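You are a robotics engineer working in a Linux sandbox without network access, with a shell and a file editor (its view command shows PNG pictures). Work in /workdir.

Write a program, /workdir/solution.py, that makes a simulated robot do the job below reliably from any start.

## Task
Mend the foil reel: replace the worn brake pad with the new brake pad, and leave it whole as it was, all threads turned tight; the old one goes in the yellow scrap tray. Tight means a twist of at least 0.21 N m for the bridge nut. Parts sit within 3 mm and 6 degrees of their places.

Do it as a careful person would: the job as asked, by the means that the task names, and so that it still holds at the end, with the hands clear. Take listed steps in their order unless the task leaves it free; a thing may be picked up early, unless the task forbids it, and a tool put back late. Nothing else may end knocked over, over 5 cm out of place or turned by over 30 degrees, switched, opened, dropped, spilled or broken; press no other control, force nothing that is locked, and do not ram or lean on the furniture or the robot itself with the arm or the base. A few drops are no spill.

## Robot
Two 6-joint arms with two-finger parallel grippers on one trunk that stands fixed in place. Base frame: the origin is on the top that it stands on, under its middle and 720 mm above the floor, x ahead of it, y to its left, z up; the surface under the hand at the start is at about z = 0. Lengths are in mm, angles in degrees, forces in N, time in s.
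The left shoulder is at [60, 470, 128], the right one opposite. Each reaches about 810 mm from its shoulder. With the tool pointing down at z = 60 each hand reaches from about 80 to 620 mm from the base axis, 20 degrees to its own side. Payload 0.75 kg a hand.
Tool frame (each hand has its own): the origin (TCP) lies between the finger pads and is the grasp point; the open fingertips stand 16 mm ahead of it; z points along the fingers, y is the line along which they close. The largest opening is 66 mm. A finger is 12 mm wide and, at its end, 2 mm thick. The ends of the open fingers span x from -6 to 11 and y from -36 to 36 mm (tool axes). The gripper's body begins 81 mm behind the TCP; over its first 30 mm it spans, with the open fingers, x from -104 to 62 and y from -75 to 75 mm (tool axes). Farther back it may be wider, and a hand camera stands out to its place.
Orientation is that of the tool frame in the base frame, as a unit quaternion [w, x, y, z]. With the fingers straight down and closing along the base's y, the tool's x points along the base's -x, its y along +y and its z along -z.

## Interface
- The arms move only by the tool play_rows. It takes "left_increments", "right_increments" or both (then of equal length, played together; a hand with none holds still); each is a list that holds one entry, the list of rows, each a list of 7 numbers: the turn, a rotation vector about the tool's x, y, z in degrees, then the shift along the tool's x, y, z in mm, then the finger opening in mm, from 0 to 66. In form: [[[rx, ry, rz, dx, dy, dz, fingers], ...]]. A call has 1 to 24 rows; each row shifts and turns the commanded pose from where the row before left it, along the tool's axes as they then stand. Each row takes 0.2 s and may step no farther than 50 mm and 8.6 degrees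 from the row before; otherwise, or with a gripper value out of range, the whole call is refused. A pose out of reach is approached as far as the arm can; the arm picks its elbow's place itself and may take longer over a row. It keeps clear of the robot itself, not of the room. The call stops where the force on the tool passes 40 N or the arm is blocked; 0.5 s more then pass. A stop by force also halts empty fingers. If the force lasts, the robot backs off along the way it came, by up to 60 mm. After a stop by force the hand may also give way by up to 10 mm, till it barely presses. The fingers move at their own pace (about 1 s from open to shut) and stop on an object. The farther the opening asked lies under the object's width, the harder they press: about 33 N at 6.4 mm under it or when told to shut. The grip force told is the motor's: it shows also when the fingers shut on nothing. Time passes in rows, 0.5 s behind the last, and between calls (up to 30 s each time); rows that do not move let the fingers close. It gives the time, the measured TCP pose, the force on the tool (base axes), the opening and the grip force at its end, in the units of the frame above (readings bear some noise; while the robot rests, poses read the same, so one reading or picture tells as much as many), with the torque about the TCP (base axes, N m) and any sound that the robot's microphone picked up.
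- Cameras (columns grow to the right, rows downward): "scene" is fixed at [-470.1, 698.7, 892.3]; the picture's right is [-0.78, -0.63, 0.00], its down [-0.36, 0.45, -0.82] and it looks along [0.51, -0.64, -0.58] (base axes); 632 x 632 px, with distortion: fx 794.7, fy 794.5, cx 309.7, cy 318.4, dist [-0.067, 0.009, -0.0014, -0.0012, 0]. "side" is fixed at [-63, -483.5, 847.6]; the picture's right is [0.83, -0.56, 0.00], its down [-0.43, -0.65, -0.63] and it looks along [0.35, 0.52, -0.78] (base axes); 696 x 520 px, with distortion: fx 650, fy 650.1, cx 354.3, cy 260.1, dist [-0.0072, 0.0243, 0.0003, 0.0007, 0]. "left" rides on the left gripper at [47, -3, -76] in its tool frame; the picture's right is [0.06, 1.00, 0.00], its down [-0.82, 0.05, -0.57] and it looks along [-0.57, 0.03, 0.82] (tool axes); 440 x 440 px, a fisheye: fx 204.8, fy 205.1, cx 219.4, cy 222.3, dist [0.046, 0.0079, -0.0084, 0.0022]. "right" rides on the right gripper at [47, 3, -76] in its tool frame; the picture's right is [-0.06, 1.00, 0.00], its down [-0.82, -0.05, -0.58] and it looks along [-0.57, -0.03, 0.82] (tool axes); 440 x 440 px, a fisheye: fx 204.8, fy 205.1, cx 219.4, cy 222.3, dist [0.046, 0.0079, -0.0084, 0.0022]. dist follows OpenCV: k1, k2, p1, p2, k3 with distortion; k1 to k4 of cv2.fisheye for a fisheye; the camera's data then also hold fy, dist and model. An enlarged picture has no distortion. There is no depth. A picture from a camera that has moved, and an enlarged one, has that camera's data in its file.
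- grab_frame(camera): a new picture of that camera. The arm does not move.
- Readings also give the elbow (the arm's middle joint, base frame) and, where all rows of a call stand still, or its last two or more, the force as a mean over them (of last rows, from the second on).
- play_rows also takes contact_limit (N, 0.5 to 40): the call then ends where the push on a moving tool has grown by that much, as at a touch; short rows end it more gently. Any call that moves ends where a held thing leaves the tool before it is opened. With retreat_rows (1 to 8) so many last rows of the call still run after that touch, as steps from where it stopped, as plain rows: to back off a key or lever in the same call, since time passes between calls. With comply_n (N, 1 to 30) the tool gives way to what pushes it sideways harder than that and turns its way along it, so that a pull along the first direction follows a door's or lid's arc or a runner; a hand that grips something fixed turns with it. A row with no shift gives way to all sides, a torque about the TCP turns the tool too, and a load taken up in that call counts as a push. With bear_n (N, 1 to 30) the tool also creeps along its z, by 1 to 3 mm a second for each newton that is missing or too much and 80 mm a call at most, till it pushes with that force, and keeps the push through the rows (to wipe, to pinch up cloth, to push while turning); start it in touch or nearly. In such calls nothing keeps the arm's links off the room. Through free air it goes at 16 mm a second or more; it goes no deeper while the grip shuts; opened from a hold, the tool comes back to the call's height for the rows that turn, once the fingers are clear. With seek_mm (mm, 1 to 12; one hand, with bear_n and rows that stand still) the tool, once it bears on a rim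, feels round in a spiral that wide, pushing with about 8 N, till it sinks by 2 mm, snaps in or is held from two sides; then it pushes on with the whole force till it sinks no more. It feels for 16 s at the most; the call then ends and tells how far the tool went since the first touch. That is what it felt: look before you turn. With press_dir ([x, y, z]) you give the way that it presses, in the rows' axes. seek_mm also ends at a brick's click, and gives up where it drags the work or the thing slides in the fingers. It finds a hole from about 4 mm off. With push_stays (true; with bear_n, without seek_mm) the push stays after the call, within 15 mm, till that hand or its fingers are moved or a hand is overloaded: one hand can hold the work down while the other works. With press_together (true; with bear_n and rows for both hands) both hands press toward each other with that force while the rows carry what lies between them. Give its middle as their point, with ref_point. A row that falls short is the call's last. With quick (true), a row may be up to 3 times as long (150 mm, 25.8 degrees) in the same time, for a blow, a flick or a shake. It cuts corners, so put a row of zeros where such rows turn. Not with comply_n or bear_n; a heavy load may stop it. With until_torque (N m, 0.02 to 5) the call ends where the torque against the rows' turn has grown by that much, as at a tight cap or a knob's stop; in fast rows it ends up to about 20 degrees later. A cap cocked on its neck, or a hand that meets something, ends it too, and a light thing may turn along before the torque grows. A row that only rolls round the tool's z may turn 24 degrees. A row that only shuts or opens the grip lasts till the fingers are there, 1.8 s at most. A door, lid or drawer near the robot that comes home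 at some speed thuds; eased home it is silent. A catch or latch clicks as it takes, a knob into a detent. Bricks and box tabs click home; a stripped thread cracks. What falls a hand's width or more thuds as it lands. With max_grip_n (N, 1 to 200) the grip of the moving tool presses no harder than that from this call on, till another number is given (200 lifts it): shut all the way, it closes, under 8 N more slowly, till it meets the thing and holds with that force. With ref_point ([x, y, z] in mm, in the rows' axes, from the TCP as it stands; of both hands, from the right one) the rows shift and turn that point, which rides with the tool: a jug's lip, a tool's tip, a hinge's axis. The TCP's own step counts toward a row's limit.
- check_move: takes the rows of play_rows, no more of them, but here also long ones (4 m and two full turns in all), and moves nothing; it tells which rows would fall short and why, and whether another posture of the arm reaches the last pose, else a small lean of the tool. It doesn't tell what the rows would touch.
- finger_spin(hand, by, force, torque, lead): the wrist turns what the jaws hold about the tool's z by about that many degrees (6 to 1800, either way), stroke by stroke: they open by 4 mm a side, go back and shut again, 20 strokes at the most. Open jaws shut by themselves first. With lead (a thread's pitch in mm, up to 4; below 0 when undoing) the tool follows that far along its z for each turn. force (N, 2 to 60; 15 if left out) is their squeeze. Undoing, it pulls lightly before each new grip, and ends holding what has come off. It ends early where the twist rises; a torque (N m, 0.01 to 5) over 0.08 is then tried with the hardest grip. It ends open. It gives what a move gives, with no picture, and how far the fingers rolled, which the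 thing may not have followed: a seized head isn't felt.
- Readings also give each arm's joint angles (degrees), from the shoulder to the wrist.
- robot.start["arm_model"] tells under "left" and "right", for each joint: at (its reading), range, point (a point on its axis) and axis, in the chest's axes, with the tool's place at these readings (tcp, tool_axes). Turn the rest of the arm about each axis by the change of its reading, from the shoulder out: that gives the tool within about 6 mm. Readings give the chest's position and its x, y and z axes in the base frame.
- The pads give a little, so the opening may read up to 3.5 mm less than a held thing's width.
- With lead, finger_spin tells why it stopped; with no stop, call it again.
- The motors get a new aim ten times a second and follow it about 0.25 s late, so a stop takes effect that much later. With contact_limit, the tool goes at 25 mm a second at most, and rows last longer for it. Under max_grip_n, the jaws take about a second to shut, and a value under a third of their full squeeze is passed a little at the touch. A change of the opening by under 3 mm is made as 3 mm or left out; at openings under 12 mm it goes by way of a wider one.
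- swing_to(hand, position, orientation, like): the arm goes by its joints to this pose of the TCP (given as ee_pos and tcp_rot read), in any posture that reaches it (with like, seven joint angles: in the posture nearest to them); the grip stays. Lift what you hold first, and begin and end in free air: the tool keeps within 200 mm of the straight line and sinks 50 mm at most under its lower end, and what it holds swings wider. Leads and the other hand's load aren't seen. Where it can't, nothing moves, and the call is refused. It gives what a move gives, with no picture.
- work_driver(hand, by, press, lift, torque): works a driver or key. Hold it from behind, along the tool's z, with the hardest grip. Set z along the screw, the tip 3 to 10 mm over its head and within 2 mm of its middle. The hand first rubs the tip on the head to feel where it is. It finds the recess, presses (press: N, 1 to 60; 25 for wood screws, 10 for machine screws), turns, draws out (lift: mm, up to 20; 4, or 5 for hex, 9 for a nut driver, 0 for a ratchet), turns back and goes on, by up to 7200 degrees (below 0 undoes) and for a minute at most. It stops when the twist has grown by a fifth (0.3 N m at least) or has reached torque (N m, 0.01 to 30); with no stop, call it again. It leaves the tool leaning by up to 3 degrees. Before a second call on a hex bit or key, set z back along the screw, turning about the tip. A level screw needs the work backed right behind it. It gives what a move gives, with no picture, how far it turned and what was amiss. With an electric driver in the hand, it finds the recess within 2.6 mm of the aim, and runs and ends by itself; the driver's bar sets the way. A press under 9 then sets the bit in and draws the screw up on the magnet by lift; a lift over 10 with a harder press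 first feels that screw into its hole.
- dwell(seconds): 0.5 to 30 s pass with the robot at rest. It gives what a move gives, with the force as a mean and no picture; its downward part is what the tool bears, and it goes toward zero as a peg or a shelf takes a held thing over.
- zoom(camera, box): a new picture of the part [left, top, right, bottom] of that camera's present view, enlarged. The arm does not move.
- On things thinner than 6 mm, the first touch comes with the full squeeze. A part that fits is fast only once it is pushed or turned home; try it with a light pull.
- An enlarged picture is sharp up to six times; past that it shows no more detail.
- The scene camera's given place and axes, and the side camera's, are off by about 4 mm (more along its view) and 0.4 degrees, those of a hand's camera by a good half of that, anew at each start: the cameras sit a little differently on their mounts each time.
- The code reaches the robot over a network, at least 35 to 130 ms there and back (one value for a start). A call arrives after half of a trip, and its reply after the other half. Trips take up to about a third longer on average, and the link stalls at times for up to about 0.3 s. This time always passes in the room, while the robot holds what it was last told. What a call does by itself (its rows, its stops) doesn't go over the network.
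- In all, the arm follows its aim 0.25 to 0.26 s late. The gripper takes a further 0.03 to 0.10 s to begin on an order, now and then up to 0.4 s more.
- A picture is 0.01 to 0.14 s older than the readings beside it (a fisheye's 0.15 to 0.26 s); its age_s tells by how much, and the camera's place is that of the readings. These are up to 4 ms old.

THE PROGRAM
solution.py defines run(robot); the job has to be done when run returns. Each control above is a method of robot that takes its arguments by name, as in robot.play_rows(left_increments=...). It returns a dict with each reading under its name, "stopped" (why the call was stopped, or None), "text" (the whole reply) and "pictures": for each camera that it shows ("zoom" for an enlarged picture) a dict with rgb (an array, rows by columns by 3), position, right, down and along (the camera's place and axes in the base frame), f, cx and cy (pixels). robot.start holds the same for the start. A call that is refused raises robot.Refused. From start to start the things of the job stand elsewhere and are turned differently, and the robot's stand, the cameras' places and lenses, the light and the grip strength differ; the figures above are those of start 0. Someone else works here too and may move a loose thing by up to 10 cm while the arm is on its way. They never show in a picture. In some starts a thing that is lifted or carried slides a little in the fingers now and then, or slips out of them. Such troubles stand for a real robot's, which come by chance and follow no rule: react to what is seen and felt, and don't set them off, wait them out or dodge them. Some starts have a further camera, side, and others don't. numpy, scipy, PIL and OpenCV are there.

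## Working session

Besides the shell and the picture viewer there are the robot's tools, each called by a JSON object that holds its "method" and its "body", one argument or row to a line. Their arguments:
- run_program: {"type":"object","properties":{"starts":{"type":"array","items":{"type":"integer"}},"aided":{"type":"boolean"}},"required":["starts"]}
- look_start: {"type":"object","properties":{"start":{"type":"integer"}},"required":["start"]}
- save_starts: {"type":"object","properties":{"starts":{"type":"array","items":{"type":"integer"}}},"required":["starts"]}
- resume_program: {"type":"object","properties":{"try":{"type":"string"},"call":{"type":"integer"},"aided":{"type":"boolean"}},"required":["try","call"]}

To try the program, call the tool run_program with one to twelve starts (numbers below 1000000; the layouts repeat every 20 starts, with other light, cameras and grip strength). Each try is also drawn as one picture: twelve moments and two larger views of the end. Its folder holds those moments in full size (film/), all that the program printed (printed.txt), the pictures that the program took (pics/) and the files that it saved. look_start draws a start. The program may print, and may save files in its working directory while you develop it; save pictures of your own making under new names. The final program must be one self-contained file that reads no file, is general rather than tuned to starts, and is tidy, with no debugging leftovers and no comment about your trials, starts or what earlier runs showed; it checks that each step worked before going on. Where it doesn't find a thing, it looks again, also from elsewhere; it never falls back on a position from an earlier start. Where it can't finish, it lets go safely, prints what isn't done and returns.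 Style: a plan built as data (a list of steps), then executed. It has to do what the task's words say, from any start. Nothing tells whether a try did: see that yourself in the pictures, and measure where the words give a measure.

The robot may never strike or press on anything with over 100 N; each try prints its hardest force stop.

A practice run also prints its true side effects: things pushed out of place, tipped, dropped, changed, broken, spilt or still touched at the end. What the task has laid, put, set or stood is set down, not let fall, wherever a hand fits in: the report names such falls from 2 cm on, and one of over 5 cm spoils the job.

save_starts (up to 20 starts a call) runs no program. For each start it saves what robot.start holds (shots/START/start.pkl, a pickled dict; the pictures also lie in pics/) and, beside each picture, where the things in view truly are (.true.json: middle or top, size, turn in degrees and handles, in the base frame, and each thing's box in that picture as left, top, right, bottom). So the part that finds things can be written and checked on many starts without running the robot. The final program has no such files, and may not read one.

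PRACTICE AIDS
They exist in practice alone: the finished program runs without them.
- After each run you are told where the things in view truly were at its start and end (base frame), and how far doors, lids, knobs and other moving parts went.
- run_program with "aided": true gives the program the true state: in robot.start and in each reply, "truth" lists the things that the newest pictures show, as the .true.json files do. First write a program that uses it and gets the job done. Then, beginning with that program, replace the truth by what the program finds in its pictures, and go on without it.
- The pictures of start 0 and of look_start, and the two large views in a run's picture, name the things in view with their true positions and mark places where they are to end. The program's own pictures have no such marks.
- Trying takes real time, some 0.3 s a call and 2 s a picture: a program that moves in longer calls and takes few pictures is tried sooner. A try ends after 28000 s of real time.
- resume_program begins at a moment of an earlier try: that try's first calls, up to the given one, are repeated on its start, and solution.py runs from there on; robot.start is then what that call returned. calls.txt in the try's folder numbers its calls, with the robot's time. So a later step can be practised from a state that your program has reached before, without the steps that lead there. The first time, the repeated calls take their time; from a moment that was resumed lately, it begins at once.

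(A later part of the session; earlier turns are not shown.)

```bash
cd /workdir; cat dev/src/a_geo.py dev/src/b_see.py
```

```text
import collections
import functools
import itertools
import time

import cv2
import numpy as np
from scipy.spatial import ConvexHull
from scipy.spatial.transform import Rotation


class Trouble(Exception):
    """A step did not work out."""


# ---------------------------------------------------------------- geometry (mm, degrees)

def rot(v):
    return cv2.Rodrigues(np.radians(np.asarray(v, float)))[0]


def rotvec(R):
    return Rotation.from_matrix(R).as_rotvec(degrees=True)


def frame(p=(0, 0, 0), turn=(0, 0, 0)):
    T = np.eye(4)
    T[:3, :3], T[:3, 3] = rot(turn), p
    return T


def twist(v):
    return frame(v[:3], v[3:])


def untwist(T):
    return np.r_[T[:3, 3], rotvec(T[:3, :3])]


def inv(T):
    M = np.eye(4)
    M[:3, :3], M[:3, 3] = T[:3, :3].T, -T[:3, :3].T @ T[:3, 3]
    return M


def apply(T, P):
    return np.asarray(P, float) @ T[:3, :3].T + T[:3, 3]


def unit(v):
    return v / (np.linalg.norm(v, axis=-1, keepdims=True) + 1e-12)


def gap(goal, T):
    """Shift and turn, in the outer axes, that lead from T to goal."""
    return np.r_[goal[:3, 3] - T[:3, 3], rotvec(goal[:3, :3] @ T[:3, :3].T)]


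def shifted(T, shift, turn=(0, 0, 0)):
    M = T.copy()
    M[:3, :3] = rot(turn) @ T[:3, :3]
    M[:3, 3] += shift
    return M


def raised(T, dz):
    return shifted(T, (0, 0, dz))


def between(A, B, step, turn_step):
    """Poses along the straight way from A (left out) to B."""
    d = gap(B, A)
    n = int(max(1, np.ceil(np.linalg.norm(d[:3]) / step), np.ceil(np.linalg.norm(d[3:]) / turn_step)))
    return [shifted(A, d[:3] * k / n, d[3:] * k / n) for k in range(1, n + 1)]


def downward(p, yaw=0, pitch=0):
    """Tool pose with the fingers down, turned about the vertical and leant about the closing line."""
    return frame(p, (0, 0, yaw)) @ np.diag([-1., 1, -1, 1]) @ frame(turn=(0, pitch, 0))


def upright(T, z):
    return frame((*T[:2, 3], z), (0, 0, yaw_of(T)))


def spun(T, angle):
    return T @ frame(turn=(0, 0, angle))


def yaw_of(T):
    return np.degrees(np.arctan2(-T[0, 1], T[1, 1]))


def wrapped(angle):
    return (angle + 180) % 360 - 180


def tilt_of(T):
    return np.degrees(np.arccos(np.clip(T[2, 2], -1, 1)))


def spread(*sigmas):
    return np.diag(np.square(np.array(sigmas, float)))


def carry_over(T):
    """Matrix that takes a small twist in T's own axes to the same motion in the outer axes."""
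    A = np.kron(np.eye(2), T[:3, :3])
    A[:3, 3:] = np.radians(np.cross(T[:3, 3], T[:3, :3].T).T)
    return A


def ring(x, y, r, z, n):
    a = (np.arange(n) + .5) * 2 * np.pi / n
    return np.c_[x + r * np.cos(a), y + r * np.sin(a), np.full(n, float(z))]


# A solid is a convex body, given by the rows (normal, offset) of its bounding planes.

def hull(P):
    return np.unique(ConvexHull(P).equations.round(6), axis=0)


def box(low, high):
    return np.vstack([np.c_[np.eye(3), -np.array(high, float)], np.c_[-np.eye(3), np.array(low, float)]])


def cylinder(x, y, r, z0, z1):
    n = ring(0, 0, 1, 0, 16)
    return np.vstack([np.c_[n, -r - n[:, 0] * x - n[:, 1] * y], [0, 0, 1, -z1], [0, 0, -1, z0]])


def moved(solids, T):
    M = inv(T)
    return [E @ M for E in solids]


def hidden(eye, P, solids, shrink=.5):
    """Which of the points P lie behind a solid, seen from eye."""
    out = np.zeros(len(P), bool)
    for E in solids:
        a, b = E[:, :3] @ eye + E[:, 3] + shrink, (P - eye) @ E[:, :3].T
        t = -a / np.where(np.abs(b) < 1e-9, 1e-9, b)
        out |= np.where(b < 0, t, 0).max(1) < np.minimum(np.where(b >= 0, t, 1).min(1), 1)
    return out


def stacked(solids):
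    """The solids' planes in one array, filled up with repeats."""
    return np.array([np.resize(E, (max(map(len, solids)), 4)) for E in solids], np.float32)


def clearance(balls, planes):
    """Least distance of the balls (x, y, z, radius) from the stacked solids; below zero inside."""
    flat = planes.reshape(-1, 4)
    d = (flat[:, :3] @ balls[:, :3].T.astype(np.float32) + flat[:, 3:]).reshape(*planes.shape[:2], -1)
    return (d.max(1).min(0) - balls[:, 3]).min()


def as_balls(P, radius=0.):
    return np.c_[P, np.full(len(P), radius)]


def placed(balls, T):
    return np.c_[apply(T, balls[:, :3]), balls[:, 3]]


def mirrored(P):
    return np.vstack([P, np.array(P) * [1, -1, 1]]).astype(float)


def corners(low, high):
    return np.array(list(itertools.product(*zip(low, high))), float)


# ---------------------------------------------------------------- pictures and edge fitting

# What a thing has more of than its surroundings, as weights on red, green and blue.
TONES = {'blue': (-.5, -.5, 1), 'unblue': (.5, .5, -1), 'red': (1, -1, 0), 'warm': (1, 0, -1),
         'green': (-.5, 1, -.5), 'yellow': (.5, .5, -1), 'light': (.33, .34, .33),
         'dark': (-.33, -.34, -.33), 'any': (0, 0, 0)}


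FIXED_CAMERA, PLACED_CAMERA = spread(4, 4, 7, .4, .4, .4), spread(1.5, 1.5, 1.5, .25, .25, .25)


class View:
    """A picture with its lens and place, balanced so that grey things are grey."""

    def __init__(self, picture):
        self.f = np.array([picture['f'], picture.get('fy', picture['f'])])
        self.c = np.array([picture['cx'], picture['cy']])
        self.model, self.dist = picture.get('model'), picture.get('dist')
        axes = np.array([picture['right'], picture['down'], picture['along']]).T
        self.pose = frame(picture['position'], rotvec(axes))
        rgb = picture['rgb'].astype(np.float32)
        px = rgb[::3, ::3].reshape(-1, 3)
        px = px[(px.min(1) > 60) & (px.max(1) < 240)]
        gain = np.ones(3)
        for tolerance in (.35, .15, .08):
            q = px * gain
            grey = q[np.ptp(q, axis=1) < tolerance * q.mean(1)]
            if len(grey) > 50:
                gain = gain / np.median(grey / grey.mean(1, keepdims=True), axis=0)
        self.rgb = (rgb * gain).astype(np.float32)
        self.blinds = self.own_blinds = []  # solids, in the camera's axes, that hide things: all, and the hand's own
        self.doubt = FIXED_CAMERA  # covariance of the pose, in the camera's axes

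    def project(self, X):
        if self.model == 'fisheye':
            r = np.hypot(X[..., 0], X[..., 1]) + 1e-9
            t, k = np.arctan2(r, X[..., 2]), self.dist
            q = np.minimum(t, 1.5) ** 2
            xy = X[..., :2] * (t * (1 + q * (k[0] + q * (k[1] + q * (k[2] + q * k[3])))) / r)[..., None]
        else:
            xy = X[..., :2] / np.maximum(X[..., 2:], 1e-3)
            if self.model == 'radial':
                k1, k2, p1, p2, k3 = self.dist
                x, y = xy[..., 0], xy[..., 1]
                q = np.minimum(x * x + y * y, 1)
                g = 1 + q * (k1 + q * (k2 + q * k3))
                xy = np.stack([x * g + 2 * p1 * x * y + p2 * (q + 2 * x * x),
                               y * g + p1 * (q + 2 * y * y) + 2 * p2 * x * y], -1)
        return xy * self.f + self.c

    def pixels(self, P):
        return self.project(apply(inv(self.pose), P))

    def inside(self, uv, margin=3):
        h, w = self.rgb.shape[:2]
        ok = (uv > margin).all(-1) & (uv < np.array([w, h]) - 1 - margin).all(-1)
        if self.model == 'fisheye':
            ok &= np.linalg.norm(uv - self.c, axis=-1) < 1.17 * self.f[0] - margin
        return ok

    def doubt_at(self, place):
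        """The covariance that the camera's own gives to a thing seen at place, in the thing's axes."""
        A = carry_over(inv(place) @ self.pose)
        return A @ self.doubt @ A.T

    def open_field(self):
        """For each fourth pixel, whether it is in the picture and not behind a blind."""
        h, w = self.rgb.shape[:2]
        field = self.inside(np.stack(np.meshgrid(np.arange(0, w, 4), np.arange(0, h, 4)), -1) + 2).astype(np.uint8)
        if self.blinds:
            rays = 500 * unit(np.stack(np.meshgrid(*[np.tan(np.linspace(-1.25, 1.25, 140))] * 2, [1.]), -1).reshape(-1, 3))
            for u, v in self.project(rays[hidden(np.zeros(3), rays, self.blinds, -1)]) // 4:
                cv2.circle(field, (int(u), int(v)), 1, 0, -1)
        return field.astype(bool)

    def sample(self, uv):
        u = uv.astype(np.float32)
        return cv2.remap(self.rgb, u[..., 0], u[..., 1], cv2.INTER_LINEAR, borderMode=cv2.BORDER_REPLICATE)


class Shape:
    """The edges by which a thing is known, the solids it is made of, and balls that fill its slender parts."""

    def __init__(self):
        self.marks, self.walls, self.solids, self.balls = [], [], [], []

    def add(self, P, along, inward, tone):
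        self.marks.append(np.hstack([P] + [np.broadcast_to(v, P.shape) for v in (along, inward, TONES[tone])]))
        return self

    def rim(self, r, z, tone, hole=False, at=(0, 0)):
        P = ring(*at, r, z, int(10 + 2 * r))
        out = unit(P - [*at, z])
        return self.add(P, np.cross([0, 0, 1], out), out if hole else -out, tone)

    def line(self, a, b, inward, tone, step=3):
        a, b = np.array(a, float), np.array(b, float)
        n = max(2, int(np.linalg.norm(b - a) / step))
        return self.add(a + np.outer((np.arange(n) + .5) / n, b - a), unit(b - a), np.array(inward, float), tone)

    def rectangle(self, x0, x1, y, z, tone, step=3, corner=2):
        C = np.array([(x0, -y, z), (x1, -y, z), (x1, y, z), (x0, y, z)], float)
        for a, b in zip(C, np.roll(C, -1, 0)):
            t = unit(b - a)
            self.line(a + corner * t, b - corner * t, np.cross([0, 0, 1], t), tone, step)
        return self

    def drum(self, r, z0, z1, tone=None, at=(0, 0)):
        self.solids.append(cylinder(*at, r, z0, z1))
        self.balls.append(as_balls(ring(*at, r, z1, int(5 + r / 2))))
        self.balls += [[*at, z, r] for z in np.arange(z1 - r, z0, -max(r, 6))[:-1]]
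        if tone:
            self.walls.append((np.array(at), r, z0, z1, tone))
        return self

    def block(self, x, y, z0, z1):
        self.solids.append(box((-x, -y, z0), (x, y, z1)))
        self.balls.append(as_balls(np.vstack(Shape().rectangle(-x, x, y, z1, 'any', 10, -4).marks)[:, :3]))
        return self

    def join(self, other, T):
        self.solids += moved(other.solids, T)
        return self

    def size(self):
        return sum(map(len, self.marks))

    def edges(self, eye):
        """All edge points, with the outlines that the round walls show toward eye."""
        outline = Shape()
        for at, r, z0, z1, tone in self.walls:
            d = eye[:2] - at
            if np.linalg.norm(d) > 1.2 * r:
                for side in (-1, 1):
                    a = np.arctan2(d[1], d[0]) + side * np.arccos(r / np.linalg.norm(d))
                    n = np.array([np.cos(a), np.sin(a), 0])
                    outline.line(r * n + [*at, z0], r * n + [*at, z1], -n, tone)
        return np.vstack(self.marks + outline.marks)


def find_edges(view, shape, T, reach):
    """For each visible edge point of shape (at T in the camera's axes), the likeliest steps across it."""
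    eye = inv(T)[:3, 3]
    E = shape.edges(eye)
    X = apply(T, E[:, :3])
    uv = view.project(X)
    ok = view.inside(uv) & (X[:, 2] > 5)
    ok[ok] = ~hidden(eye, E[ok, :3], shape.solids)
    ok[ok] = ~hidden(np.zeros(3), X[ok], view.blinds, -1)
    E, X, uv = E[ok], X[ok], uv[ok]
    if len(E) < 6:
        return None
    along = view.project(X + .1 * E[:, 3:6] @ T[:3, :3].T) - uv
    weight, along = np.clip(15 * np.linalg.norm(along, axis=1), .3, 1), unit(along)
    normal = np.c_[-along[:, 1], along[:, 0]]
    inward = view.project(X + .1 * E[:, 6:9] @ T[:3, :3].T) - uv
    normal *= np.sign(np.sum(normal * inward, 1) + 1e-9)[:, None]
    k = np.arange(-reach - 1.5, reach + 1.6, .5)
    at = uv[:, None] + k[None, :, None] * normal[:, None]
    profile = sum(view.sample(at + j * along[:, None]) for j in (-1, 0, 1)) / 3
    change, level = profile[:, 4:] - profile[:, :-4], (profile[:, 4:] + profile[:, :-4]).mean(2) / 2 + 25
    step = np.einsum('nkc,nc->nk', change, E[:, 9:])
    free = ~E[:, 9:].any(1)
    step[free] = np.linalg.norm(change[free], axis=2) * .58
    step *= view.inside(at[:, 2:-2], 1)
    a, b, c = step[:, :-2], step[:, 1:-1], step[:, 2:]
    contrast = np.maximum(b, 0) / level[:, 1:-1]
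    strength = ((b > a) & (b >= c)) * contrast ** 2 / (contrast ** 2 + .12 ** 2)
    offset = k[3:-3] + .25 * (a - c) / np.minimum(a - 2 * b + c, -1e-6)
    best = np.argsort(-strength, axis=1)[:, :5]
    strength = np.take_along_axis(strength, best, 1)
    return E[:, :3], uv, normal, weight, strength, np.take_along_axis(offset, best, 1) * (strength > 0)


WIDE, NEAR, FINE = ((30, 16), (16, 7), (7, 2.5), (3, .9)), ((12, 5), (5, 2), (3, .9)), ((5, 2), (3, .9))


class Fit:
    """The pose that lays a shape's edges best on a picture, from a guess and its covariance."""

    def __init__(self, view, shape, guess, doubt, passes=NEAR):
        start = T = inv(view.pose) @ guess
        prior = np.linalg.inv(doubt)
        self.pose, self.knowledge, self.support, self.count = guess, np.zeros((6, 6)), 0., 0
        for reach, width in passes:
            found = find_edges(view, shape, T, reach)
            if found is None:
                return
            P, uv0, normal, weight, strength, offset = found
            for sigma in np.geomspace(width, max(.6, width / 3), 6):
                X = apply(T, P)
                uv = view.project(X)
                G = np.stack([np.sum((view.project(X + .01 * a) - uv) * normal, 1) * 100 for a in T[:3, :3].T], 1)
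                J = np.c_[G, np.radians(np.cross(P, G))]
                miss = offset - np.sum((uv - uv0) * normal, 1)[:, None]
                match = strength * np.exp(-.5 * (miss / sigma) ** 2)
                match /= match.sum(1, keepdims=True) + .15
                w = weight / (3 * sigma ** 2)
                H = (J.T * (match.sum(1) * w)) @ J
                pull = J.T @ ((match * miss).sum(1) * w) - prior @ untwist(inv(start) @ T)
                T = T @ twist(np.linalg.solve(H + prior, pull))
        self.pose, self.knowledge, self.count = view.pose @ T, H, len(P)
        self.support = np.average(match.sum(1), weights=weight)
        self.points, self.matches = P, match.sum(1)  #D


def outline_score(view, outline, places, step):
    """For each place (x, y, z, yaw), how plainly the outline shows there, and how much of it is in view."""
    E = np.vstack(outline.marks)
    E = E[np.linspace(0, len(E) - 1, 44).astype(int)]
    P = np.vstack([E[:, :3] + .8 * step * E[:, 6:9], E[:, :3] - .8 * step * E[:, 6:9]])
    field, to_camera = view.open_field(), inv(view.pose)
    score, share = np.zeros(len(places)), np.zeros(len(places))
    alike = [np.flatnonzero(places[:, 3] == yaw) for yaw in np.unique(places[:, 3])]
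    for chosen in [batch for group in alike for batch in np.array_split(group, 1 + len(group) // 5000)]:
        turned = P @ rot((0, 0, places[chosen[0], 3])).T
        X = (places[chosen, :3] @ to_camera[:3, :3].T)[:, None] + apply(to_camera, turned)
        uv = view.project(X.astype(np.float32))
        cell = np.clip(uv // 4, 0, np.array(field.shape[::-1]) - 1).astype(int)
        seen = np.logical_and(*np.split(field[cell[..., 1], cell[..., 0]] & (X[..., 2] > 5), 2, 1))
        inner, outer = np.split(view.sample(uv), 2, 1)
        change = np.where(E[:, 9:].any(1), np.einsum('nkc,kc->nk', inner - outer, E[:, 9:]),
                          .58 * np.linalg.norm(inner - outer, axis=2))
        contrast = change / ((inner + outer).mean(2) / 2 + 25)
        score[chosen] = (seen * contrast / np.hypot(contrast, .2)).mean(1)
        share[chosen] = seen.mean(1)
    return score, share


def search(views, thing, spots, tries=6):
    """How well the likeliest upright pose of a thing at one of spots fits, and that pose."""
    if len(spots) == 0:
        return 0., None
    places = np.vstack([np.c_[spots, np.full(len(spots), yaw)] for yaw in thing.yaws])
    score, share = np.sum([outline_score(view, thing.outline, places, thing.step) for view in views], 0)
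    score, found = score / (share + .4), []
    turn = np.ptp(thing.yaws) / max(1, len(thing.yaws) - 1) / 2 + .01
    for _ in range(tries):
        x, y, z, yaw = places[score.argmax()]
        near = np.hypot(*(places[:, :2] - (x, y)).T) < 2.5 * thing.step
        score[near & (np.abs(places[:, 3] - yaw) <= 4 * turn)] = -1
        doubt = spread(thing.step, thing.step, .3, .1, .1, turn)
        found.append(fit_upright(views, thing.shape, frame((x, y, z), (0, 0, yaw)), doubt))
    return max(found, key=lambda pair: pair[0])


def fit_upright(views, shape, guess, doubt):
    """Fit a shape that stands on the table; gives how well it fits in the two best views, and its pose."""
    fits = [Fit(view, shape, guess, doubt + view.doubt_at(guess), WIDE) for view in views]
    merit = np.array([fit.support * min(1, fit.count / shape.size() / .5) for fit in fits])
    offsets = np.array([untwist(inv(guess) @ fit.pose) for fit in fits])
    middle = offsets[merit.argmax()]
    merit[np.linalg.norm(offsets[:, :2] - middle[:2], axis=1) > 15] = 0
    pose = guess @ twist(np.average(offsets, 0, merit ** 6 + 1e-12) * [1, 1, 0, 0, 0, 1])
    return np.sort(merit)[-2:].mean(), pose
```

```bash
cd /workdir; cat dev/src/c_models.py dev/src/d_arm.py
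```

```text
# ---------------------------------------------------------------- the hand and the things

MOUNTS = {'left': twist([46.891, -2.791, -75.288, -28.084, -26.437, 83.679]),
          'right': twist([46.853, 2.216, -75.648, -26.884, -28.538, 90.251])}
FULL_OPEN = 66


def finger_edges(opening):
    shape = Shape()
    A, B, inner, outer = np.array([[8.6, .13, 16.55], [-1.4, -.08, 15.95], [-24.6, 6.5, -48.4], [15.1, 19.1, -19.4]])
    for side in (-1, 1):
        def on(p):
            return p * [1, side, 1] + [0, side * opening / 2, 0]
        shape.line(on(.85 * A + .15 * B), on(.85 * B + .15 * A), (0, side, 0), 'dark', 1)
        shape.line(on(.97 * B + .03 * inner), on(inner), (0, side, 0), 'dark', 2)
        shape.line(on(.97 * A + .03 * outer + [0, .5, 0]), on(.8 * outer + .2 * A), (-1, 0, 0), 'dark', 2)
    return shape


BLADE = np.array([[8.6, 0, 16.5], [-1.4, 0, 16], [8.6, 1.5, 16.5], [-1.4, 1.5, 16], [-28, 7.5, -56], [-28, 27.5, -56],
                  [19, 6, -38], [19, 27.5, -38], [19, 7.5, -70], [19, 27.5, -70], [-20, 8, -70], [-20, 27.5, -70]])
KNUCKLE = np.array([[x, y, z] for y in (7, 27.5) for x, z in ((18, -36), (26, -42), (28, -50), (24, -57), (10, -50))])


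FINGER = np.vstack([BLADE, KNUCKLE])
HAND_BODY = (corners((-14, -75, -83), (12, 75, -74)),                                                 # rail
             mirrored([(x, y, z) for x, y in ((-31, 20), (-21, 75), (20, 75), (37, 20)) for z in (-83.5, -104)]),
             np.vstack([apply(MOUNTS['left'], corners((-8, -8, -17), (8, 8, 0))) * [1, 0, 1] + [0, y, 0]
                        for y in (-11, 11)]),                                                          # camera
             mirrored([(x, 23, z) for x, z in ((-30, -106), (-104, -98), (-116, -122), (-78, -143), (-30, -138))]),
             np.vstack([ring(0, 0, 40, z, 8) for z in (-104, -150, -190, -228)]))                      # wrist
FINGERTIP = 16


def fingers(opening, *pieces):
    return [P * [1, side, 1] + [0, side * opening / 2, 0] for side in (-1, 1) for P in pieces]


@functools.lru_cache(None)
def finger_solids(opening):
    return [hull(P) for P in fingers(opening, BLADE, KNUCKLE)] + [box((-25, -75, -100), (22, 75, -71))]


@functools.lru_cache(None)
def hand_shape(opening):
    shape, pieces = Shape(), fingers(opening, FINGER) + list(HAND_BODY)
    shape.balls, shape.solids = [as_balls(P) for P in pieces], [hull(P) for P in pieces]
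    return shape


# The reel's frame stands on the table under the spindle, with y along the bridge.
STUD_Y, STUD_TOP, SPINDLE_TOP, NUT_HOME, NUT_LOOSE, THREAD_PITCH = 80, 135.5, 121, 122, 130, 1.25


def stand_shape():
    """What stays of the reel when all loose parts are off: plate, label, bolts, rollers, posts, spindle."""
    shape = Shape().rectangle(-50.3, 50.3, 108.5, 7.5, 'blue').rectangle(-46.3, -32.7, 26.4, 8, 'light', 2.5, 1)
    for side in (-1, 1):
        for x in (-39.3, 39.3):
            shape.rim(5.4, 10, 'unblue', at=(x, side * 97.4))
        roller, post = (37.9, side * 66.1), (0, side * STUD_Y)
        shape.drum(6.8, 30, 83.6, 'light', roller).rim(6.8, 83.6, 'light', at=roller).drum(3, 83.6, 88, at=roller)
        shape.drum(7, 10, 112, 'any', post).drum(4, 112, STUD_TOP, at=post)
    return shape.block(50.3, 108.5, -1, 7.5).drum(23, 7, 18).drum(5, 18, 108).drum(3.7, 104, SPINDLE_TOP)


def whole_reel():
    shape = stand_shape()
    for side in (-1, 1):
        at = (0, side * STUD_Y)
        shape.drum(13.5, 122, 135, at=at).rim(13.5, 135, 'dark', at=at).rim(13.5, 122, 'dark', at=at)
    shape.rectangle(-15, 15, 95, 122, 'any', 4).rim(5.7, 122, 'light', True).block(15, 95, 112, 122)
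    return shape.drum(27, 32, 82).drum(29, 27, 32).drum(29, 82, 86).rim(29.4, 85.2, 'red')


def leaflet_shape():
    shape, foot, top, half = Shape(), np.array([-96.5, 0, 2]), np.array([46, 0, 264]), np.array([0, 210, 0])
    shape.line(foot - half, foot + half, unit(top - foot), 'light', 8)
    for side in (-1, 1):
        shape.line(foot + side * half, top + side * half, (0, -side, 0), 'light', 8)
    shape.line(top - half, top + half, unit(foot - top), 'light', 12)
    shape.balls.append(as_balls(np.vstack(shape.marks)[:, :3]))
    shape.solids.append(hull(mirrored([foot + half, top + half, (-96.5, 210, -1), (96.5, 210, -1)])))
    return shape


def tray_shape():
    shape = Shape().rectangle(-50, 50, 60, 28, 'yellow', 4, 9)
    shape.balls.append(as_balls(np.vstack(Shape().rectangle(-48, 48, 58, 26, 'any', 5).marks)[:, :3], 2))
    return shape


class Thing:
    """Something on the table. A search for it goes by its outline, in steps of the given length and over
    the given yaws. Its footprint is a rectangle (half) grown by radius."""

    def __init__(self, name, shape, outline, step, yaws=(0,), half=(0, 0), radius=0, margin=4):
        self.name, self.shape, self.outline, self.step, self.yaws = name, shape, outline, step, np.array(yaws, float)
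        self.half, self.radius, self.margin = np.array(half), radius, margin
        self.pose = self.where = None  # where is 'reel', 'table', 'tray' or 'hand', or None while it is not known
        self.dropped = False

    def distance(self, xy):
        local = (xy - self.pose[:2, 3]) @ self.pose[:2, :2]
        return np.linalg.norm(np.maximum(np.abs(local) - self.half, 0), axis=-1) - self.radius


def fixtures():
    reel = Thing('reel', whole_reel(), Shape().rectangle(-50, 50, 108, 7.5, 'blue'), 12, range(-90, 90, 10), (50, 108))
    leaflet = Thing('leaflet', leaflet_shape(), leaflet_shape(), 18, range(-64, 65, 8), (96, 210), margin=10)
    return reel, leaflet, Thing('scrap tray', tray_shape(), tray_shape(), 10, range(-90, 90, 15), (50, 60))


class Part(Thing):
    """A loose part of the reel, with its origin under its middle. seat is its place in the reel's frame, mouth the
    height of the tip that it slides onto, width what the fingers span, grip their tips' height over its bottom."""

    spins, resting_yaws = sorted(range(-180, 180, 10), key=abs), (0,)
    leans = [(pitch, 0, 0) for pitch in (0, 8, -8, 14, -14, 17, -17, 21, -21, 26, -26, 32, -32, 38, -38)]

    def __init__(self, name, shape, outline, radius, height, seat, width, grip, mouth=SPINDLE_TOP, spare=16):
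        super().__init__(name, shape, outline, max(3, radius / 5), radius=radius)
        self.height, self.seat, self.width, self.grip, self.mouth = height, frame(seat), width, grip, mouth
        self.home, self.open = self.seat, min(FULL_OPEN, width + spare)
        self.hold = None  # its pose in the frame of the tool that holds it

    def hold_for(self, pitch, roll, yaw):
        lowest = 5 * abs(np.sin(np.radians(pitch))) + self.width / 2 * abs(np.sin(np.radians(roll)))
        tool = downward((0, 0, self.grip + lowest), yaw, pitch) @ frame(turn=(roll, 0, 0))
        return inv(tool @ frame((0 if isinstance(self, Nut) else -1.5, 0, -FINGERTIP)))


class Bar(Part):
    spins, resting_yaws = (0,), range(-180, 180, 30)
    leans = sorted(itertools.product((0, 12, -12, 24, -24, 36, -36, 45, -45), (0, 4, -4, 8, -8), (90, -90)),
                   key=lambda lean: abs(lean[0]) + 6 * abs(lean[1]))

    def __init__(self):
        outline = Shape().rectangle(-15, 15, 95, 10, 'any', 4)
        shape = Shape().rectangle(-15, 15, 95, 10, 'any', 4).block(15, 95, 0, 10).rim(5.7, 10, 'any', True)
        for side in (-1, 1):
            shape.rim(4.6, 10, 'any', True, (0, side * STUD_Y))
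        super().__init__('bridge bar', shape, outline, 15, 10, (0, 0, 112), 30, 1.5, STUD_TOP, 20)
        self.half, self.step, self.yaws = np.array([0, 80]), 7, np.arange(-90., 90, 6)


class Nut(Part):
    def __init__(self, name, side):
        shape = Shape().drum(13.25, 0, 12.7).rim(13.35, 12.7, 'dark').rim(13.35, 0, 'dark').rim(4.4, 12.7, 'any', True)
        super().__init__(name, shape, Shape().rim(14, 6, 'dark'), 14, 13, (0, side * STUD_Y, NUT_LOOSE), 28, 5, STUD_TOP, 14)
        self.home = frame((0, side * STUD_Y, NUT_HOME))


def pad(name, tone):
    shape = Shape().drum(25, 0, 9).rim(25, 9, tone).rim(25, 0, tone).rim(5.75, 9, tone, True)
    return Part(name, shape, Shape().rim(25, 5, tone), 25, 9, (0, 0, 18), 50, 2, spare=9)


def all_parts():
    hub = Shape().drum(29, 0, 5).drum(12, 5, 52).rim(29.1, 5, 'any').rim(12, 51.5, 'any').rim(5.6, 53, 'light', True)
    roll = Shape().drum(27, 0, 50).rim(27, 50, 'warm').rim(27, 0, 'warm').rim(12.55, 50, 'light', True)
    flange = Shape().drum(29, 0, 4).drum(14, 4, 14).rim(29.1, 4, 'red').rim(13.9, 14, 'any').rim(5.6, 14, 'red', True)
    spring = Shape().drum(9.4, 0, 15).rim(9.4, 15, 'green').rim(9.4, 0, 'green').rim(5.5, 15, 'green', True)
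    parts = [pad('worn pad', 'any'), pad('new pad', 'warm'),
             Part('hub', hub, Shape().rim(29, 5, 'any'), 29, 53, (0, 0, 27), 24, 30),
             Part('foil roll', roll, Shape().rim(27, 50, 'warm'), 27, 50, (0, 0, 32), 54, 30, 80),
             Part('flange', flange, Shape().rim(29, 4, 'red'), 29, 14, (0, 0, 82), 28, 6.5),
             Part('spring', spring, Shape().rim(9.5, 9, 'green'), 9.5, 15, (0, 0, 96), 19, 4),
             Bar(), Nut('left nut', 1), Nut('right nut', -1)]
    return {part.name: part for part in parts}


# ---------------------------------------------------------------- an arm that learns its own errors

class Chain:
    """Kinematics of one arm by its joint readings."""

    def __init__(self, model, chest):
        self.used = [i for i, axis in enumerate(model['axis']) if np.linalg.norm(axis) > .5]
        self.q0 = np.array(model['at'])[self.used]
        self.limits = np.array(model['range'])[self.used]
        self.axes = unit(np.array(model['axis'])[self.used]) @ chest[:3, :3].T
        self.points = apply(chest, np.array(model['point'])[self.used])
        self.tool = chest @ frame(model['tcp'], rotvec(np.array(model['tool_axes']).T))
        self.shoulder, elbow, wrist = self.points[[1, 2, 4]]
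        self.wrist = apply(inv(self.tool), wrist)
        self.span = np.linalg.norm(elbow - self.shoulder) + np.linalg.norm(wrist - elbow)

    def forward(self, q):
        """The tool's pose, its Jacobian and a point on each joint's axis."""
        T, M, axes, points = np.eye(4), np.eye(4), np.empty((6, 3)), np.empty((6, 3))
        for j, (axis, point) in enumerate(zip(self.axes, self.points)):
            axes[j], points[j] = T[:3, :3] @ axis, T[:3, :3] @ point + T[:3, 3]
            M[:3, :3] = rot(axis * (q[j] - self.q0[j]))
            M[:3, 3] = point - M[:3, :3] @ point
            T = T @ M
        T = T @ self.tool
        return T, np.vstack([np.radians(np.cross(axes, T[:3, 3] - points)).T, axes.T]), points

    def inverse(self, goal, q):
        """Joint angles near q that give the pose, or None."""
        for _ in range(25):
            T, J, _ = self.forward(q)
            miss = gap(goal, T)
            if np.abs(miss).max() < .005:
                return q
            d = np.linalg.solve(J.T @ J + 1e-4 * np.eye(6), J.T @ miss)
            q = q + d * min(1, 25 / np.abs(d).max())
        return None


class Arm:
    """Poses are true ones. The errors of the readings are learnt from pictures of the reel:
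    an offset for each joint, a misplaced foot, and a rest at the tool that fades as the arm moves on."""

    SLACK = np.array([.27, .62, .35, .05, .08, .4])   # how far a joint's aim must lead before the joint follows
    TRIFLE = np.array([.07, .08, .15, 0, 0, .2])      # joint errors not worth turning back for
    SPARE = np.array([1, 3, 14, 5, 3, 5])             # what a plan leaves free before each joint's limit
    WAIST_STOP = 76.                                  # farther in, the arm meets the robot's body
    WRIST_STOP = 10.                                  # straighter, the wrist may flip over
    REST = spread(.6, .6, .6, .2, .2, .2)

    def __init__(self, robot, side):
        self.robot, self.side, self.sign = robot, side, 1 if side == 'left' else -1
        start = robot.start
        chest = frame(start['chest position'], rotvec(np.array(start['chest axes']).T))
        self.chain = Chain(start['arm_model'][side], chest)
        self.low, self.high = self.chain.limits[:, 0] + [3, 3, 12, 3, 3, 3], self.chain.limits[:, 1] - 3
        self.high[0], self.low[4] = self.WAIST_STOP, self.WRIST_STOP
        self.mount = MOUNTS[side]
        self.errors = np.zeros(18)
        self.doubt = spread(1.5, 1, 1.5, 3.5, 3.5, 3.5, 8, 8, 3, 1, .5, 1, .6, .6, .6, .2, .2, .2)
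        self.grip, self.load, self.q = FULL_OPEN, None, None
        self.read(start)
        self.aim, self.trail = self.q.copy(), np.zeros(6)
        self.home = self.joints_for(downward((240, self.sign * 390, 220), -30 * self.sign))

    # -- where the arm is

    def read(self, reply):
        self.reply = reply
        w, x, y, z = reply[self.side + '_tcp_rot']
        told = frame(reply[self.side + '_ee_pos'], Rotation.from_quat([x, y, z, w]).as_rotvec(degrees=True))
        self.opening = reply[self.side + '_opening']
        self.take_place(told, np.array(reply[self.side + '_joint angles'])[self.chain.used])

    def take_place(self, told, near):
        q = self.chain.inverse(told, near)
        q = near if q is None else q
        if self.q is not None:
            way = gap(told, self.chain.forward(self.q)[0])
            keep = np.exp(-np.linalg.norm(way[:3]) / 150 - np.linalg.norm(way[3:]) / 60)
            fade = np.r_[np.ones(12), np.full(6, keep)]
            self.errors, self.doubt = self.errors * fade, self.doubt * np.outer(fade, fade)
            self.doubt[12:, 12:] += (1 - keep ** 2) * self.REST
        self.q = q

    def pose_at(self, q):
        return twist(self.errors[6:12]) @ self.chain.forward(q + self.errors[:6])[0] @ twist(self.errors[12:])

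    @property
    def pose(self):
        return self.pose_at(self.q)

    @property
    def away(self):
        return np.abs(self.q - self.home).max() > 5

    def waist_for(self, goal):
        """The first joint's angle for a pose, and the wrist's distance from the shoulder."""
        out = apply(inv(twist(self.errors[6:12])) @ goal, self.chain.wrist) - self.chain.shoulder
        return np.degrees(np.arctan2(-self.sign * out[1], out[0])) - self.errors[0], np.linalg.norm(out)

    def may_reach(self, goal):
        waist, distance = self.waist_for(goal)
        return waist < self.WAIST_STOP and distance < self.chain.span - 4

    def joints_for(self, goal, near=None, spare=0):
        """The readings at which the tool truly stands at goal, or None if it can't."""
        waist = self.waist_for(goal)[0]
        seed = np.array([waist, 0, 80, 0, 100, waist + self.sign * yaw_of(goal)]) if near is None else near
        q = self.chain.inverse(inv(twist(self.errors[6:12])) @ goal @ inv(twist(self.errors[12:])), seed + self.errors[:6])
        if q is None:
            return None
        q = wrapped(q - self.errors[:6]) if near is None else q - self.errors[:6]
        return q if self.leeway(q) > spare else None

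    def leeway(self, q):
        """How far the joints are from their limits, in units of SPARE."""
        return (np.minimum(q - self.low, self.high - q) / self.SPARE).min()

    def forearm(self, q):
        elbow, wrist = apply(twist(self.errors[6:12]), self.chain.forward(q + self.errors[:6])[2][[2, 4]])
        return as_balls(np.linspace(elbow, wrist, 8), 38)

    def torque_about(self, point):
        """The torque on the tool about the vertical through point."""
        lever = (self.pose[:3, 3] - point) / 1000
        return self.reply[self.side + '_ft_torque'][2] + np.cross(lever, self.reply[self.side + '_force'])[2]

    # -- looking

    def look(self):
        time.sleep(.25)  # the picture is older than the readings
        view = View(self.robot.grab_frame(camera=self.side)['pictures'][self.side])
        self.take_place(view.pose @ inv(MOUNTS[self.side]), self.q)
        view.pose = self.pose @ self.mount
        view.blinds = view.own_blinds = moved(finger_solids(round(self.opening)), inv(self.mount))
        A = self.sensitivity(view.pose)
        view.doubt = A @ self.doubt @ A.T
        return view

    def find_mount(self):
        """Find the camera's place on the hand from the fingers in its picture; tells whether they showed."""
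        view = self.look()
        view.pose, view.blinds = MOUNTS[self.side], []
        to_tool = carry_over(view.pose)
        fit = Fit(view, finger_edges(self.opening), np.eye(4), to_tool @ spread(2.5, 2.5, 2.5, .2, .2, .2) @ to_tool.T,
                  ((16, 8), (8, 3), (3, .9)))
        log('mount', self.side, fit.support, untwist(fit.pose))  #D
        if fit.support > .5:
            self.mount = inv(fit.pose) @ view.pose
        return fit.support > .5

    def sensitivity(self, place):
        """How a thing that truly stands at place seems to move, in its own axes, with each error."""
        T, J, _ = self.chain.forward(self.q + self.errors[:6])
        about_tool = carry_over(frame(T[:3, 3])) @ J
        return -carry_over(inv(place)) @ np.hstack([about_tool, np.eye(6), carry_over(T)])

    def learn(self, view, shape, place):
        """Fit a shape whose place is known, and learn from where it seems to be; tells whether it showed."""
        A = self.sensitivity(place)
        on_camera = carry_over(inv(place) @ view.pose)
        doubt = A @ self.doubt @ A.T + on_camera @ spread(.15, .15, .25, .05, .05, .05) @ on_camera.T
        if doubt[0, 0] + doubt[1, 1] > 6 ** 2:
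            guesses = [shifted(place, (x, y, 0)) for x in (0, -20, 20) for y in (0, -20, 20)]
            fit = max((Fit(view, shape, guess, doubt, WIDE) for guess in guesses), key=lambda fit: fit.support)
        else:
            fit = Fit(view, shape, place, doubt, NEAR)
        note(view, fit, 'learn', self.side, untwist(inv(place) @ fit.pose))  #D
        if fit.support < .45 or fit.count < 30:
            return False
        gain = self.doubt @ A.T @ np.linalg.inv(doubt)
        self.errors = self.errors + gain @ untwist(inv(place) @ fit.pose)
        self.doubt = self.doubt - gain @ (doubt - np.linalg.inv(np.linalg.inv(doubt) + fit.knowledge)) @ gain.T
        view.pose, view.doubt = self.pose @ self.mount, PLACED_CAMERA
        return True

    def see_load(self, view):
        """Find anew how the held part sits between the fingers."""
        part = self.load
        if not self.holds(part):
            raise Trouble(f'the {part.name} has left the fingers')
        view.blinds, A = view.own_blinds, carry_over(inv(part.hold) @ frame((0, 0, FINGERTIP - 3)))
        doubt = A @ spread(2, .6, 2, .5, 2.5, .5) @ A.T
        fit, slid = [Fit(view, part.shape, self.pose @ part.hold, k * doubt, passes) for k, passes in ((1, NEAR), (9, WIDE))]
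        fit = slid if slid.support > fit.support + .06 else fit
        note(view, fit, 'load', part.name, untwist(inv(part.hold) @ inv(self.pose) @ fit.pose), untwist(fit.pose), truly(part))  #D
        if fit.support > .4:
            part.hold = inv(self.pose) @ fit.pose

    # -- moving

    def rows_to(self, aims):
        rows, T = [], self.chain.forward(self.aim)[0]
        for aim in aims:
            for step in between(T, self.chain.forward(aim)[0], 45, 8):
                d = untwist(inv(T) @ step)
                rows.append([*map(float, d[3:]), *map(float, d[:3]), float(self.grip)])
                T = step
        return rows

    def play(self, rows, aim, free, **options):
        """Play rows that end at the joint aim; tells whether they ran through or were ended by until_torque.
        In free air, learn by how much the joints trail their aim."""
        for i in range(0, len(rows), 24):
            self.read(self.robot.play_rows(**{self.side + '_increments': [rows[i:i + 24]]}, **options))
            stop = self.reply['stopped']
            if stop:
                self.aim = self.q
                if 'torque grew' in stop:
                    return False
                raise Trouble(f'the {self.side} arm was {stop.split(";")[0]}')
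            if 'out of reach' in self.reply['text']:
                self.aim = self.q + self.trail
                raise Trouble(f'the {self.side} arm fell short')
        self.aim = aim
        if free:
            self.trail = np.clip(self.trail, aim - self.q - self.SLACK, aim - self.q + self.SLACK)
        return True

    def run_joints(self, path, free=True, **options):
        """Lead the joints through the angles in path, taking up their slack at each turning back."""
        aims, q = [], self.q
        slack = np.clip(self.aim - self.q - self.trail, -self.SLACK, self.SLACK)
        for goal in path:
            wanted = np.sign(goal - q) * self.SLACK
            goes = (np.abs(goal - q) > self.TRIFLE) | (np.abs(wanted - slack) < .15)
            q, slack = np.where(goes, goal, q), np.where(goes, wanted, slack)
            aims.append(q + self.trail + slack)
        return self.play(self.rows_to(aims), aims[-1], free, **options)

    def move(self, *goals, step=12, **options):
        """Go along straight lines, by step in each row."""
        path, q, T = [], self.q, self.pose
        for goal in goals:
            for pose in between(T, goal, step, 7):
                q = self.joints_for(pose, q, -.6)
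                if q is None:
                    raise Trouble(f'the {self.side} arm cannot reach {goal[:3, 3].round()}')
                path.append(q)
            T = goal
        return self.run_joints(path, **options)

    def swing(self, stations, step=30):
        """The joint angles, row by row, on straight lines in joint space through stations."""
        path = [stations[0]]
        for a, b in zip(stations, stations[1:]):
            speed = np.array([self.chain.forward(q)[1] @ (b - a) for q in (a, (a + b) / 2, b)])
            rows = np.linalg.norm(speed.reshape(3, 2, 3), axis=2) / [step, 7]
            path += list(np.linspace(a, b, int(np.ceil(rows.max())) + 1)[1:])
        return path

    def drawn_up(self, q, lift, fold=0):
        """q with the shoulder lifted and the elbow folded, the tool leaning as before where it can."""
        return np.clip(q + [0, -lift, fold, 0, lift - fold, 0], self.low, self.high)

    def settle(self, goal, tolerance, tries):
        """Nudge the tool till it rests at goal. What counts most is where its load then stands in plan."""
        hold, lever = (self.load.hold, self.load.half.max() + 10) if self.load else (np.eye(4), 40)
        weights = np.array([1, 1, .25 if self.load else .5, .6, .6, np.radians(lever)])
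        for attempt in range(tries + 1):
            miss = gap(goal @ hold, self.pose @ hold) * weights
            size = max(np.linalg.norm(miss[:3]), np.linalg.norm(miss[3:]))
            trace(self, attempt, miss / weights, size)  #D
            if size < tolerance + .03 * attempt or attempt == tries:
                return size  #D
                return
            to_load = carry_over(frame(-self.pose[:3, :3] @ hold[:3, 3]))
            J = to_load @ self.chain.forward(self.q + self.errors[:6])[1] * weights[:, None]
            d = np.linalg.solve(J.T @ J + .05 * np.eye(6), J.T @ miss)
            taken_up = np.abs(np.sign(d) * self.SLACK - (self.aim - self.q - self.trail)) < .15
            J = J * ((np.abs(d) > self.TRIFLE) | taken_up)
            self.run_joints([self.q + .8 * np.linalg.solve(J.T @ J + .05 * np.eye(6), J.T @ miss)])

    def roll(self, angle, rise=0, pace=24, **options):
        """Turn the last joint alone, anticlockwise as seen from above, while the hand rises."""
        n = int(abs(angle) / pace) + 1
        goal = self.chain.forward(self.aim)[0] @ frame((0, 0, -rise), (0, 0, -angle))
        aim = self.chain.inverse(goal, self.aim + [0, 0, 0, 0, 0, self.sign * angle])
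        return self.play([[0, 0, float(-angle / n), 0, 0, float(-rise / n), float(self.grip)]] * n, aim, False, **options)

        if opening != self.grip:
            self.grip = opening
            self.play([[0, 0, 0, 0, 0, 0, float(opening)]], self.aim, False, max_grip_n=200)

    def holds(self, part):
        return self.grip < part.width and -4.5 < self.opening - part.width < 3

    def clamp(self, part):
        self.set_grip(max(part.width - 9, 12.5))
        log('clamp', part.name, self.opening, self.reply[self.side + '_gripper_force'])  #D
        if not self.holds(part):
            raise Trouble(f'the fingers do not hold the {part.name}')
```

```bash
cd /workdir; cat dev/src/e_plan.py
```

```text
# ---------------------------------------------------------------- what stands where, and the ways round it

OVER_REEL, OVER_TABLE, PLATE_TOP, TRAY_FLOOR = 150, 70, 7.5, 4

# A place for a part, the tool's pose that has it there, and the joint angles when it is raised by lift.
Stance = collections.namedtuple('Stance', 'cost arm spin place tool opening lift hover')


class Bulk:
    """Shapes at their poses, each grown by its own margin."""

    def __init__(self, items):
        self.balls = np.vstack([placed(np.vstack(shape.balls), T) + [0, 0, 0, margin]
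                                for shape, T, margin in items if shape.balls])
        self.planes = stacked([E - [0, 0, 0, margin] for shape, T, margin in items for E in moved(shape.solids, T)])

    def room(self, other, T):
        """The distance that is left to other, which stands at T."""
        return min(clearance(placed(other.balls, T), self.planes), clearance(placed(self.balls, inv(T)), other.planes))


def cheapest(stances):
    """The first of stances that is good enough, else the cheapest, else None."""
    best = None
    for stance in stances:
        if best is None or stance.cost < best.cost - .7:
            best = stance
        if best.cost < 1.5:
            break
    return best


def hand_bulk(opening, load=None):
    return Bulk([(hand_shape(opening), np.eye(4), 0)] + ([(load.shape, load.hold, 0)] if load else []))


class Bench:
    """What is known of the things on the table, and how the arms can get at them."""

    def __init__(self, arms):
        self.arms, self.stand, self.parts = arms, stand_shape(), all_parts()
        self.reel, self.leaflet, self.tray = fixtures()
        self.tried, self.failed = None, []  # the last tool pose that was made for, and those that came to nothing

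    def things(self, but=None):
        """All that stand at a known place."""
        return [thing for thing in (self.reel, self.leaflet, self.tray, *self.parts.values())
                if thing.where not in (None, 'hand') and thing is not but]

    def found(self, thing, pose):
        if isinstance(thing, Bar) and abs(wrapped(yaw_of(pose) - yaw_of(thing.pose))) > 90:
            pose = spun(pose, 180)
        in_tray = thing.dropped and self.tray.distance(pose[:2, 3]) <= 0
        thing.pose, thing.where = pose, 'tray' if in_tray else 'astray' if pose[2, 3] > 1 else 'table'

    def shapes(self, but=None):
        """Each thing's shape and pose, and the margin that the hands keep to it."""
        return [(self.stand, thing.pose, 2) if thing is self.reel else
                (thing.shape, thing.pose, 1 if thing.where == 'reel' else thing.margin) for thing in self.things(but)]

    def obstacles(self, arm, but=None, table=-3):
        room = Shape().drum(62, 0, 85).drum(45, 85, 450).drum(115, 0, 130, at=arm.chain.shoulder[:2])
        back = 560 if self.leaflet.pose is None else max(560, self.leaflet.pose[0, 3] + 100)
        other_hand = np.sort([-arm.sign * 260, -arm.sign * 600])
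        room.solids += [box((-999, -999, -99), (999, 999, table)), box((back, -999, 0), (1999, 999, 999)),
                        box((0, other_hand[0], 180), (380, other_hand[1], 600))]
        return Bulk([(room, np.eye(4), 0)] + self.shapes(but))

    def blind(self, view, but=None, arm=None):
        """Tell a view what hides things in it."""
        shapes = [(shape, T) for shape, T, _ in self.shapes(but)]
        if arm and arm.load and arm.load is not but:
            shapes.append((arm.load.shape, arm.pose @ arm.load.hold))
        view.blinds = view.own_blinds + [E for shape, T in shapes for E in moved(shape.solids, inv(view.pose) @ T)]
        return view

    # -- places

    def seat(self, part):
        return self.reel.pose @ part.seat

    def places(self, part, where, near):
        """Poses for a part on the reel, in the tray or on the table, each with a cost, the cheapest first."""
        if where == 'reel':
            return [(0, self.seat(part))]
        if where == 'tray':
            return [(np.hypot(x, y) / 4, self.tray.pose @ frame((x, y, TRAY_FLOOR)))
                    for x, y in sorted(itertools.product((0, 9, -9), (0, 18, -18)), key=np.linalg.norm)]
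        grid = np.stack(np.meshgrid(np.arange(120., 401, 20), np.arange(-420., 421, 20)), -1).reshape(-1, 2)
        spots = []
        for yaw in part.resting_yaws:
            covered = grid[:, None] + np.linspace(-part.half, part.half, 7) @ rot((0, 0, yaw))[:2, :2].T
            spaces = [np.linalg.norm(covered - arm.chain.shoulder[:2], axis=2).min(1) - 150 for arm in self.arms]
            spaces += [np.linalg.norm(covered, axis=2).min(1) - 70]
            spaces += [thing.distance(covered).min(1) for thing in self.things(part)]
            space = np.min(spaces, 0) - part.radius
            cost = np.linalg.norm(grid - near[:2, 3], axis=1) / 40 + np.maximum(0, 70 - space) / 4
            spots += [(c, frame((*xy, 0), (0, 0, yaw))) for c, xy in zip(cost[space > 30], grid[space > 30])]
        return sorted(spots, key=lambda spot: spot[0])

    def floor(self, xy):
        """The height at which a thing would lie at each of the points xy."""
        levels = [z * (thing.distance(xy) <= 0) for thing, z in ((self.reel, PLATE_TOP), (self.tray, TRAY_FLOOR)) if thing.where]
        return np.max([np.zeros(len(xy))] + levels, 0)

    def spots(self, thing, low, high, mistakes=()):
        """The points between the corners low and high where a thing might lie."""
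        xy = np.stack(np.meshgrid(*[np.arange(a, b + 1, thing.step) for a, b in zip(low, high)]), -1).reshape(-1, 2)
        feet = [((0, 0), 50)] + [(arm.chain.shoulder[:2], 90) for arm in self.arms] + [(T[:2, 3], 20) for T in mistakes]
        for middle, radius in feet:
            xy = xy[np.linalg.norm(xy - middle, axis=1) > radius]
        for other in self.things(thing):
            if other.where != 'reel' and not (thing.dropped and other in (self.reel, self.tray)):
                xy = xy[other.distance(xy) > .5 * thing.radius]
        return np.c_[xy, self.floor(xy)]

    def lift_at(self, part, place):
        by_the_reel = self.reel.distance(place[:2, 3]) < 25 + part.radius
        return max(25, (OVER_REEL if by_the_reel else OVER_TABLE) - place[2, 3])

    # -- stances

    def stances(self, arm, part, hold, place, obstacles, spins, give=0):
        """The turns of place at which the arm can come from above with that hold. give eats into the margins."""
        hand, lift = hand_bulk(part.open), self.lift_at(part, place)
        for spin in spins:
            tool = spun(place, spin) @ inv(hold)
            if not (arm.may_reach(tool) and arm.may_reach(raised(tool, lift))):
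                continue
            room = np.inf
            for height in np.arange(0, lift, 14):
                room = min(room, obstacles.room(hand, raised(tool, height)))
                if room < -give:
                    break
            q = None if room < -give else arm.joints_for(tool, None, 1 - give / 3)
            hover = None if q is None else arm.joints_for(raised(tool, lift), q, 1 - give / 3)
            if hover is None or clearance(arm.forearm(q), obstacles.planes) < 0:
                continue
            cost = max(0, 6 - room) + 2 * max(0, 3 - min(arm.leeway(q), arm.leeway(hover)))
            cost += 20 * sum(np.abs(gap(tool, T)).max() < 15 for T in self.failed)
            yield Stance(cost, arm, spin, spun(place, spin), tool, part.open, lift, hover)

    def putting(self, arm, part, hold, places, give=0):
        """A cheap stance for putting a part down at one of places, or None."""
        obstacles, found = self.obstacles(arm, part), []
        for cost, place in places:
            stance = cheapest(self.stances(arm, part, hold, place, obstacles, part.spins, give))
            if stance:
                found.append(stance._replace(cost=stance.cost + cost))
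                if stance.cost < 3 or len(found) == 8:
                    break
        return cheapest(found)

    def taking(self, part, start, places):
        """A cheap stance for taking a part at start with a hold that also serves at one of places, or None.
        It had best arrive there unturned."""
        best, obstacles = None, [self.obstacles(arm, part) for arm in self.arms]
        for (pitch, roll, yaw), (arm, around) in itertools.product(part.leans, zip(self.arms, obstacles)):
            hold, effort = part.hold_for(pitch, roll, yaw), abs(pitch) / 3 + 2 * abs(roll)
            if best and effort + places[0][0] + 2 > best.cost:
                break
            put = any(self.stances(arm, part, hold, start, around, part.spins)) and self.putting(arm, part, hold, places)
            if put:
                take = cheapest(self.stances(arm, part, hold, start, around, [put.spin, *part.spins]))
                take = take._replace(cost=take.cost + put.cost + effort)
                best = take if best is None or take.cost < best.cost else best
        return best

    def relay(self, part, where, holder=None):
        """A spot on the table that a part can be brought to, and from there on to where."""
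        goals, tried = self.places(part, where, part.pose), []
        for _, spot in self.places(part, 'table', goals[0][1]):
            if len(tried) < 12 and all(np.linalg.norm(gap(spot, T)[:3]) > 55 for T in tried):
                tried.append(spot)
                first_leg = self.putting(holder, part, part.hold, [(0, spot)]) if holder else self.taking(part, part.pose, [(0, spot)])
                if first_leg and self.taking(part, spot, goals):
                    return [(0, spot)]
        raise Trouble(f'there is no way to bring the {part.name} to the {where}')

    def sweep(self, nut):
        """The stances of the widest stroke that a hand can make round a nut on its stud, in anticlockwise order."""
        place, best = self.reel.pose @ nut.home, (0, [])
        for (pitch, _, _), arm in itertools.product(nut.leans, self.arms):
            if best[0] > (330 if pitch == 0 else 160) - 2 * abs(pitch):
                break
            run, hold = [], nut.hold_for(pitch, 0, 0)
            stances = list(self.stances(arm, nut, hold, place, self.obstacles(arm, nut), range(-180, 180, 10)))
            for stance in stances * 2:
                joined = run and stance.cost < 20 and 0 < arm.sign * (stance.hover[5] - run[-1].hover[5]) < 16
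                run = run + [stance] if joined else [stance]
                merit = 10 * (len(run) - 1) - 2 * abs(pitch) - np.mean([stance.cost for stance in run])
                best = max(best, (merit, run), key=lambda pair: pair[0])
        if len(best[1]) < 5:
            raise Trouble(f'no hand can turn the {nut.name}')
        return best[1]

    # -- ways

    def way(self, arm, goal):
        """Joint angles, row by row, that lead the arm and its load to goal clear of all things."""
        obstacles, hand = self.obstacles(arm, table=30), hand_bulk(max(arm.grip, round(arm.opening)), arm.load)

        def room(q):
            return min(obstacles.room(hand, arm.pose_at(q)), clearance(arm.forearm(q), obstacles.planes))

        ends = [(arm.pose_at(q), room(q) - 1.5) for q in (arm.q, goal)]

        def needed(q):
            T = arm.pose_at(q)
            return min(14, *(at_end + np.linalg.norm(gap(T, end)[:3]) / 5 for end, at_end in ends))

        def clear(a, b):
            return all(room(q) > needed(q) for q in arm.swing([a, b], 15))

        if clear(arm.q, goal):
            return arm.swing([arm.q, goal])
        lifts, chance = ((5, 0), (10, 0), (17, 0), (26, 0), (20, 25), (36, 0), (40, 40)), np.random.default_rng(0)
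        vias = [arm.drawn_up(q, *lift) for lift in lifts for q in (arm.q, goal)] + [arm.drawn_up(arm.home, 10)]
        vias += [arm.drawn_up(arm.q + chance.random(6) * (goal - arm.q), *chance.uniform((0, -20), (50, 45)))
                 for _ in range(150)]
        trees = [[arm.q]], [[goal]]  # the routes that are known to be clear from each end
        for via in vias:
            out, back = links = [next((route for route in tree[:25] if clear(route[-1], via)), None) for tree in trees]
            if out and back:
                log('way', len(out), len(back), [len(t) for t in trees], [round(float(e[1]), 1) for e in ends])  #D
                return arm.swing(out + [via] + back[::-1])
            for tree, route in zip(trees, links):
                if route:
                    tree.append(route + [via])
        raise Trouble(f'the {arm.side} arm has no free way')
```

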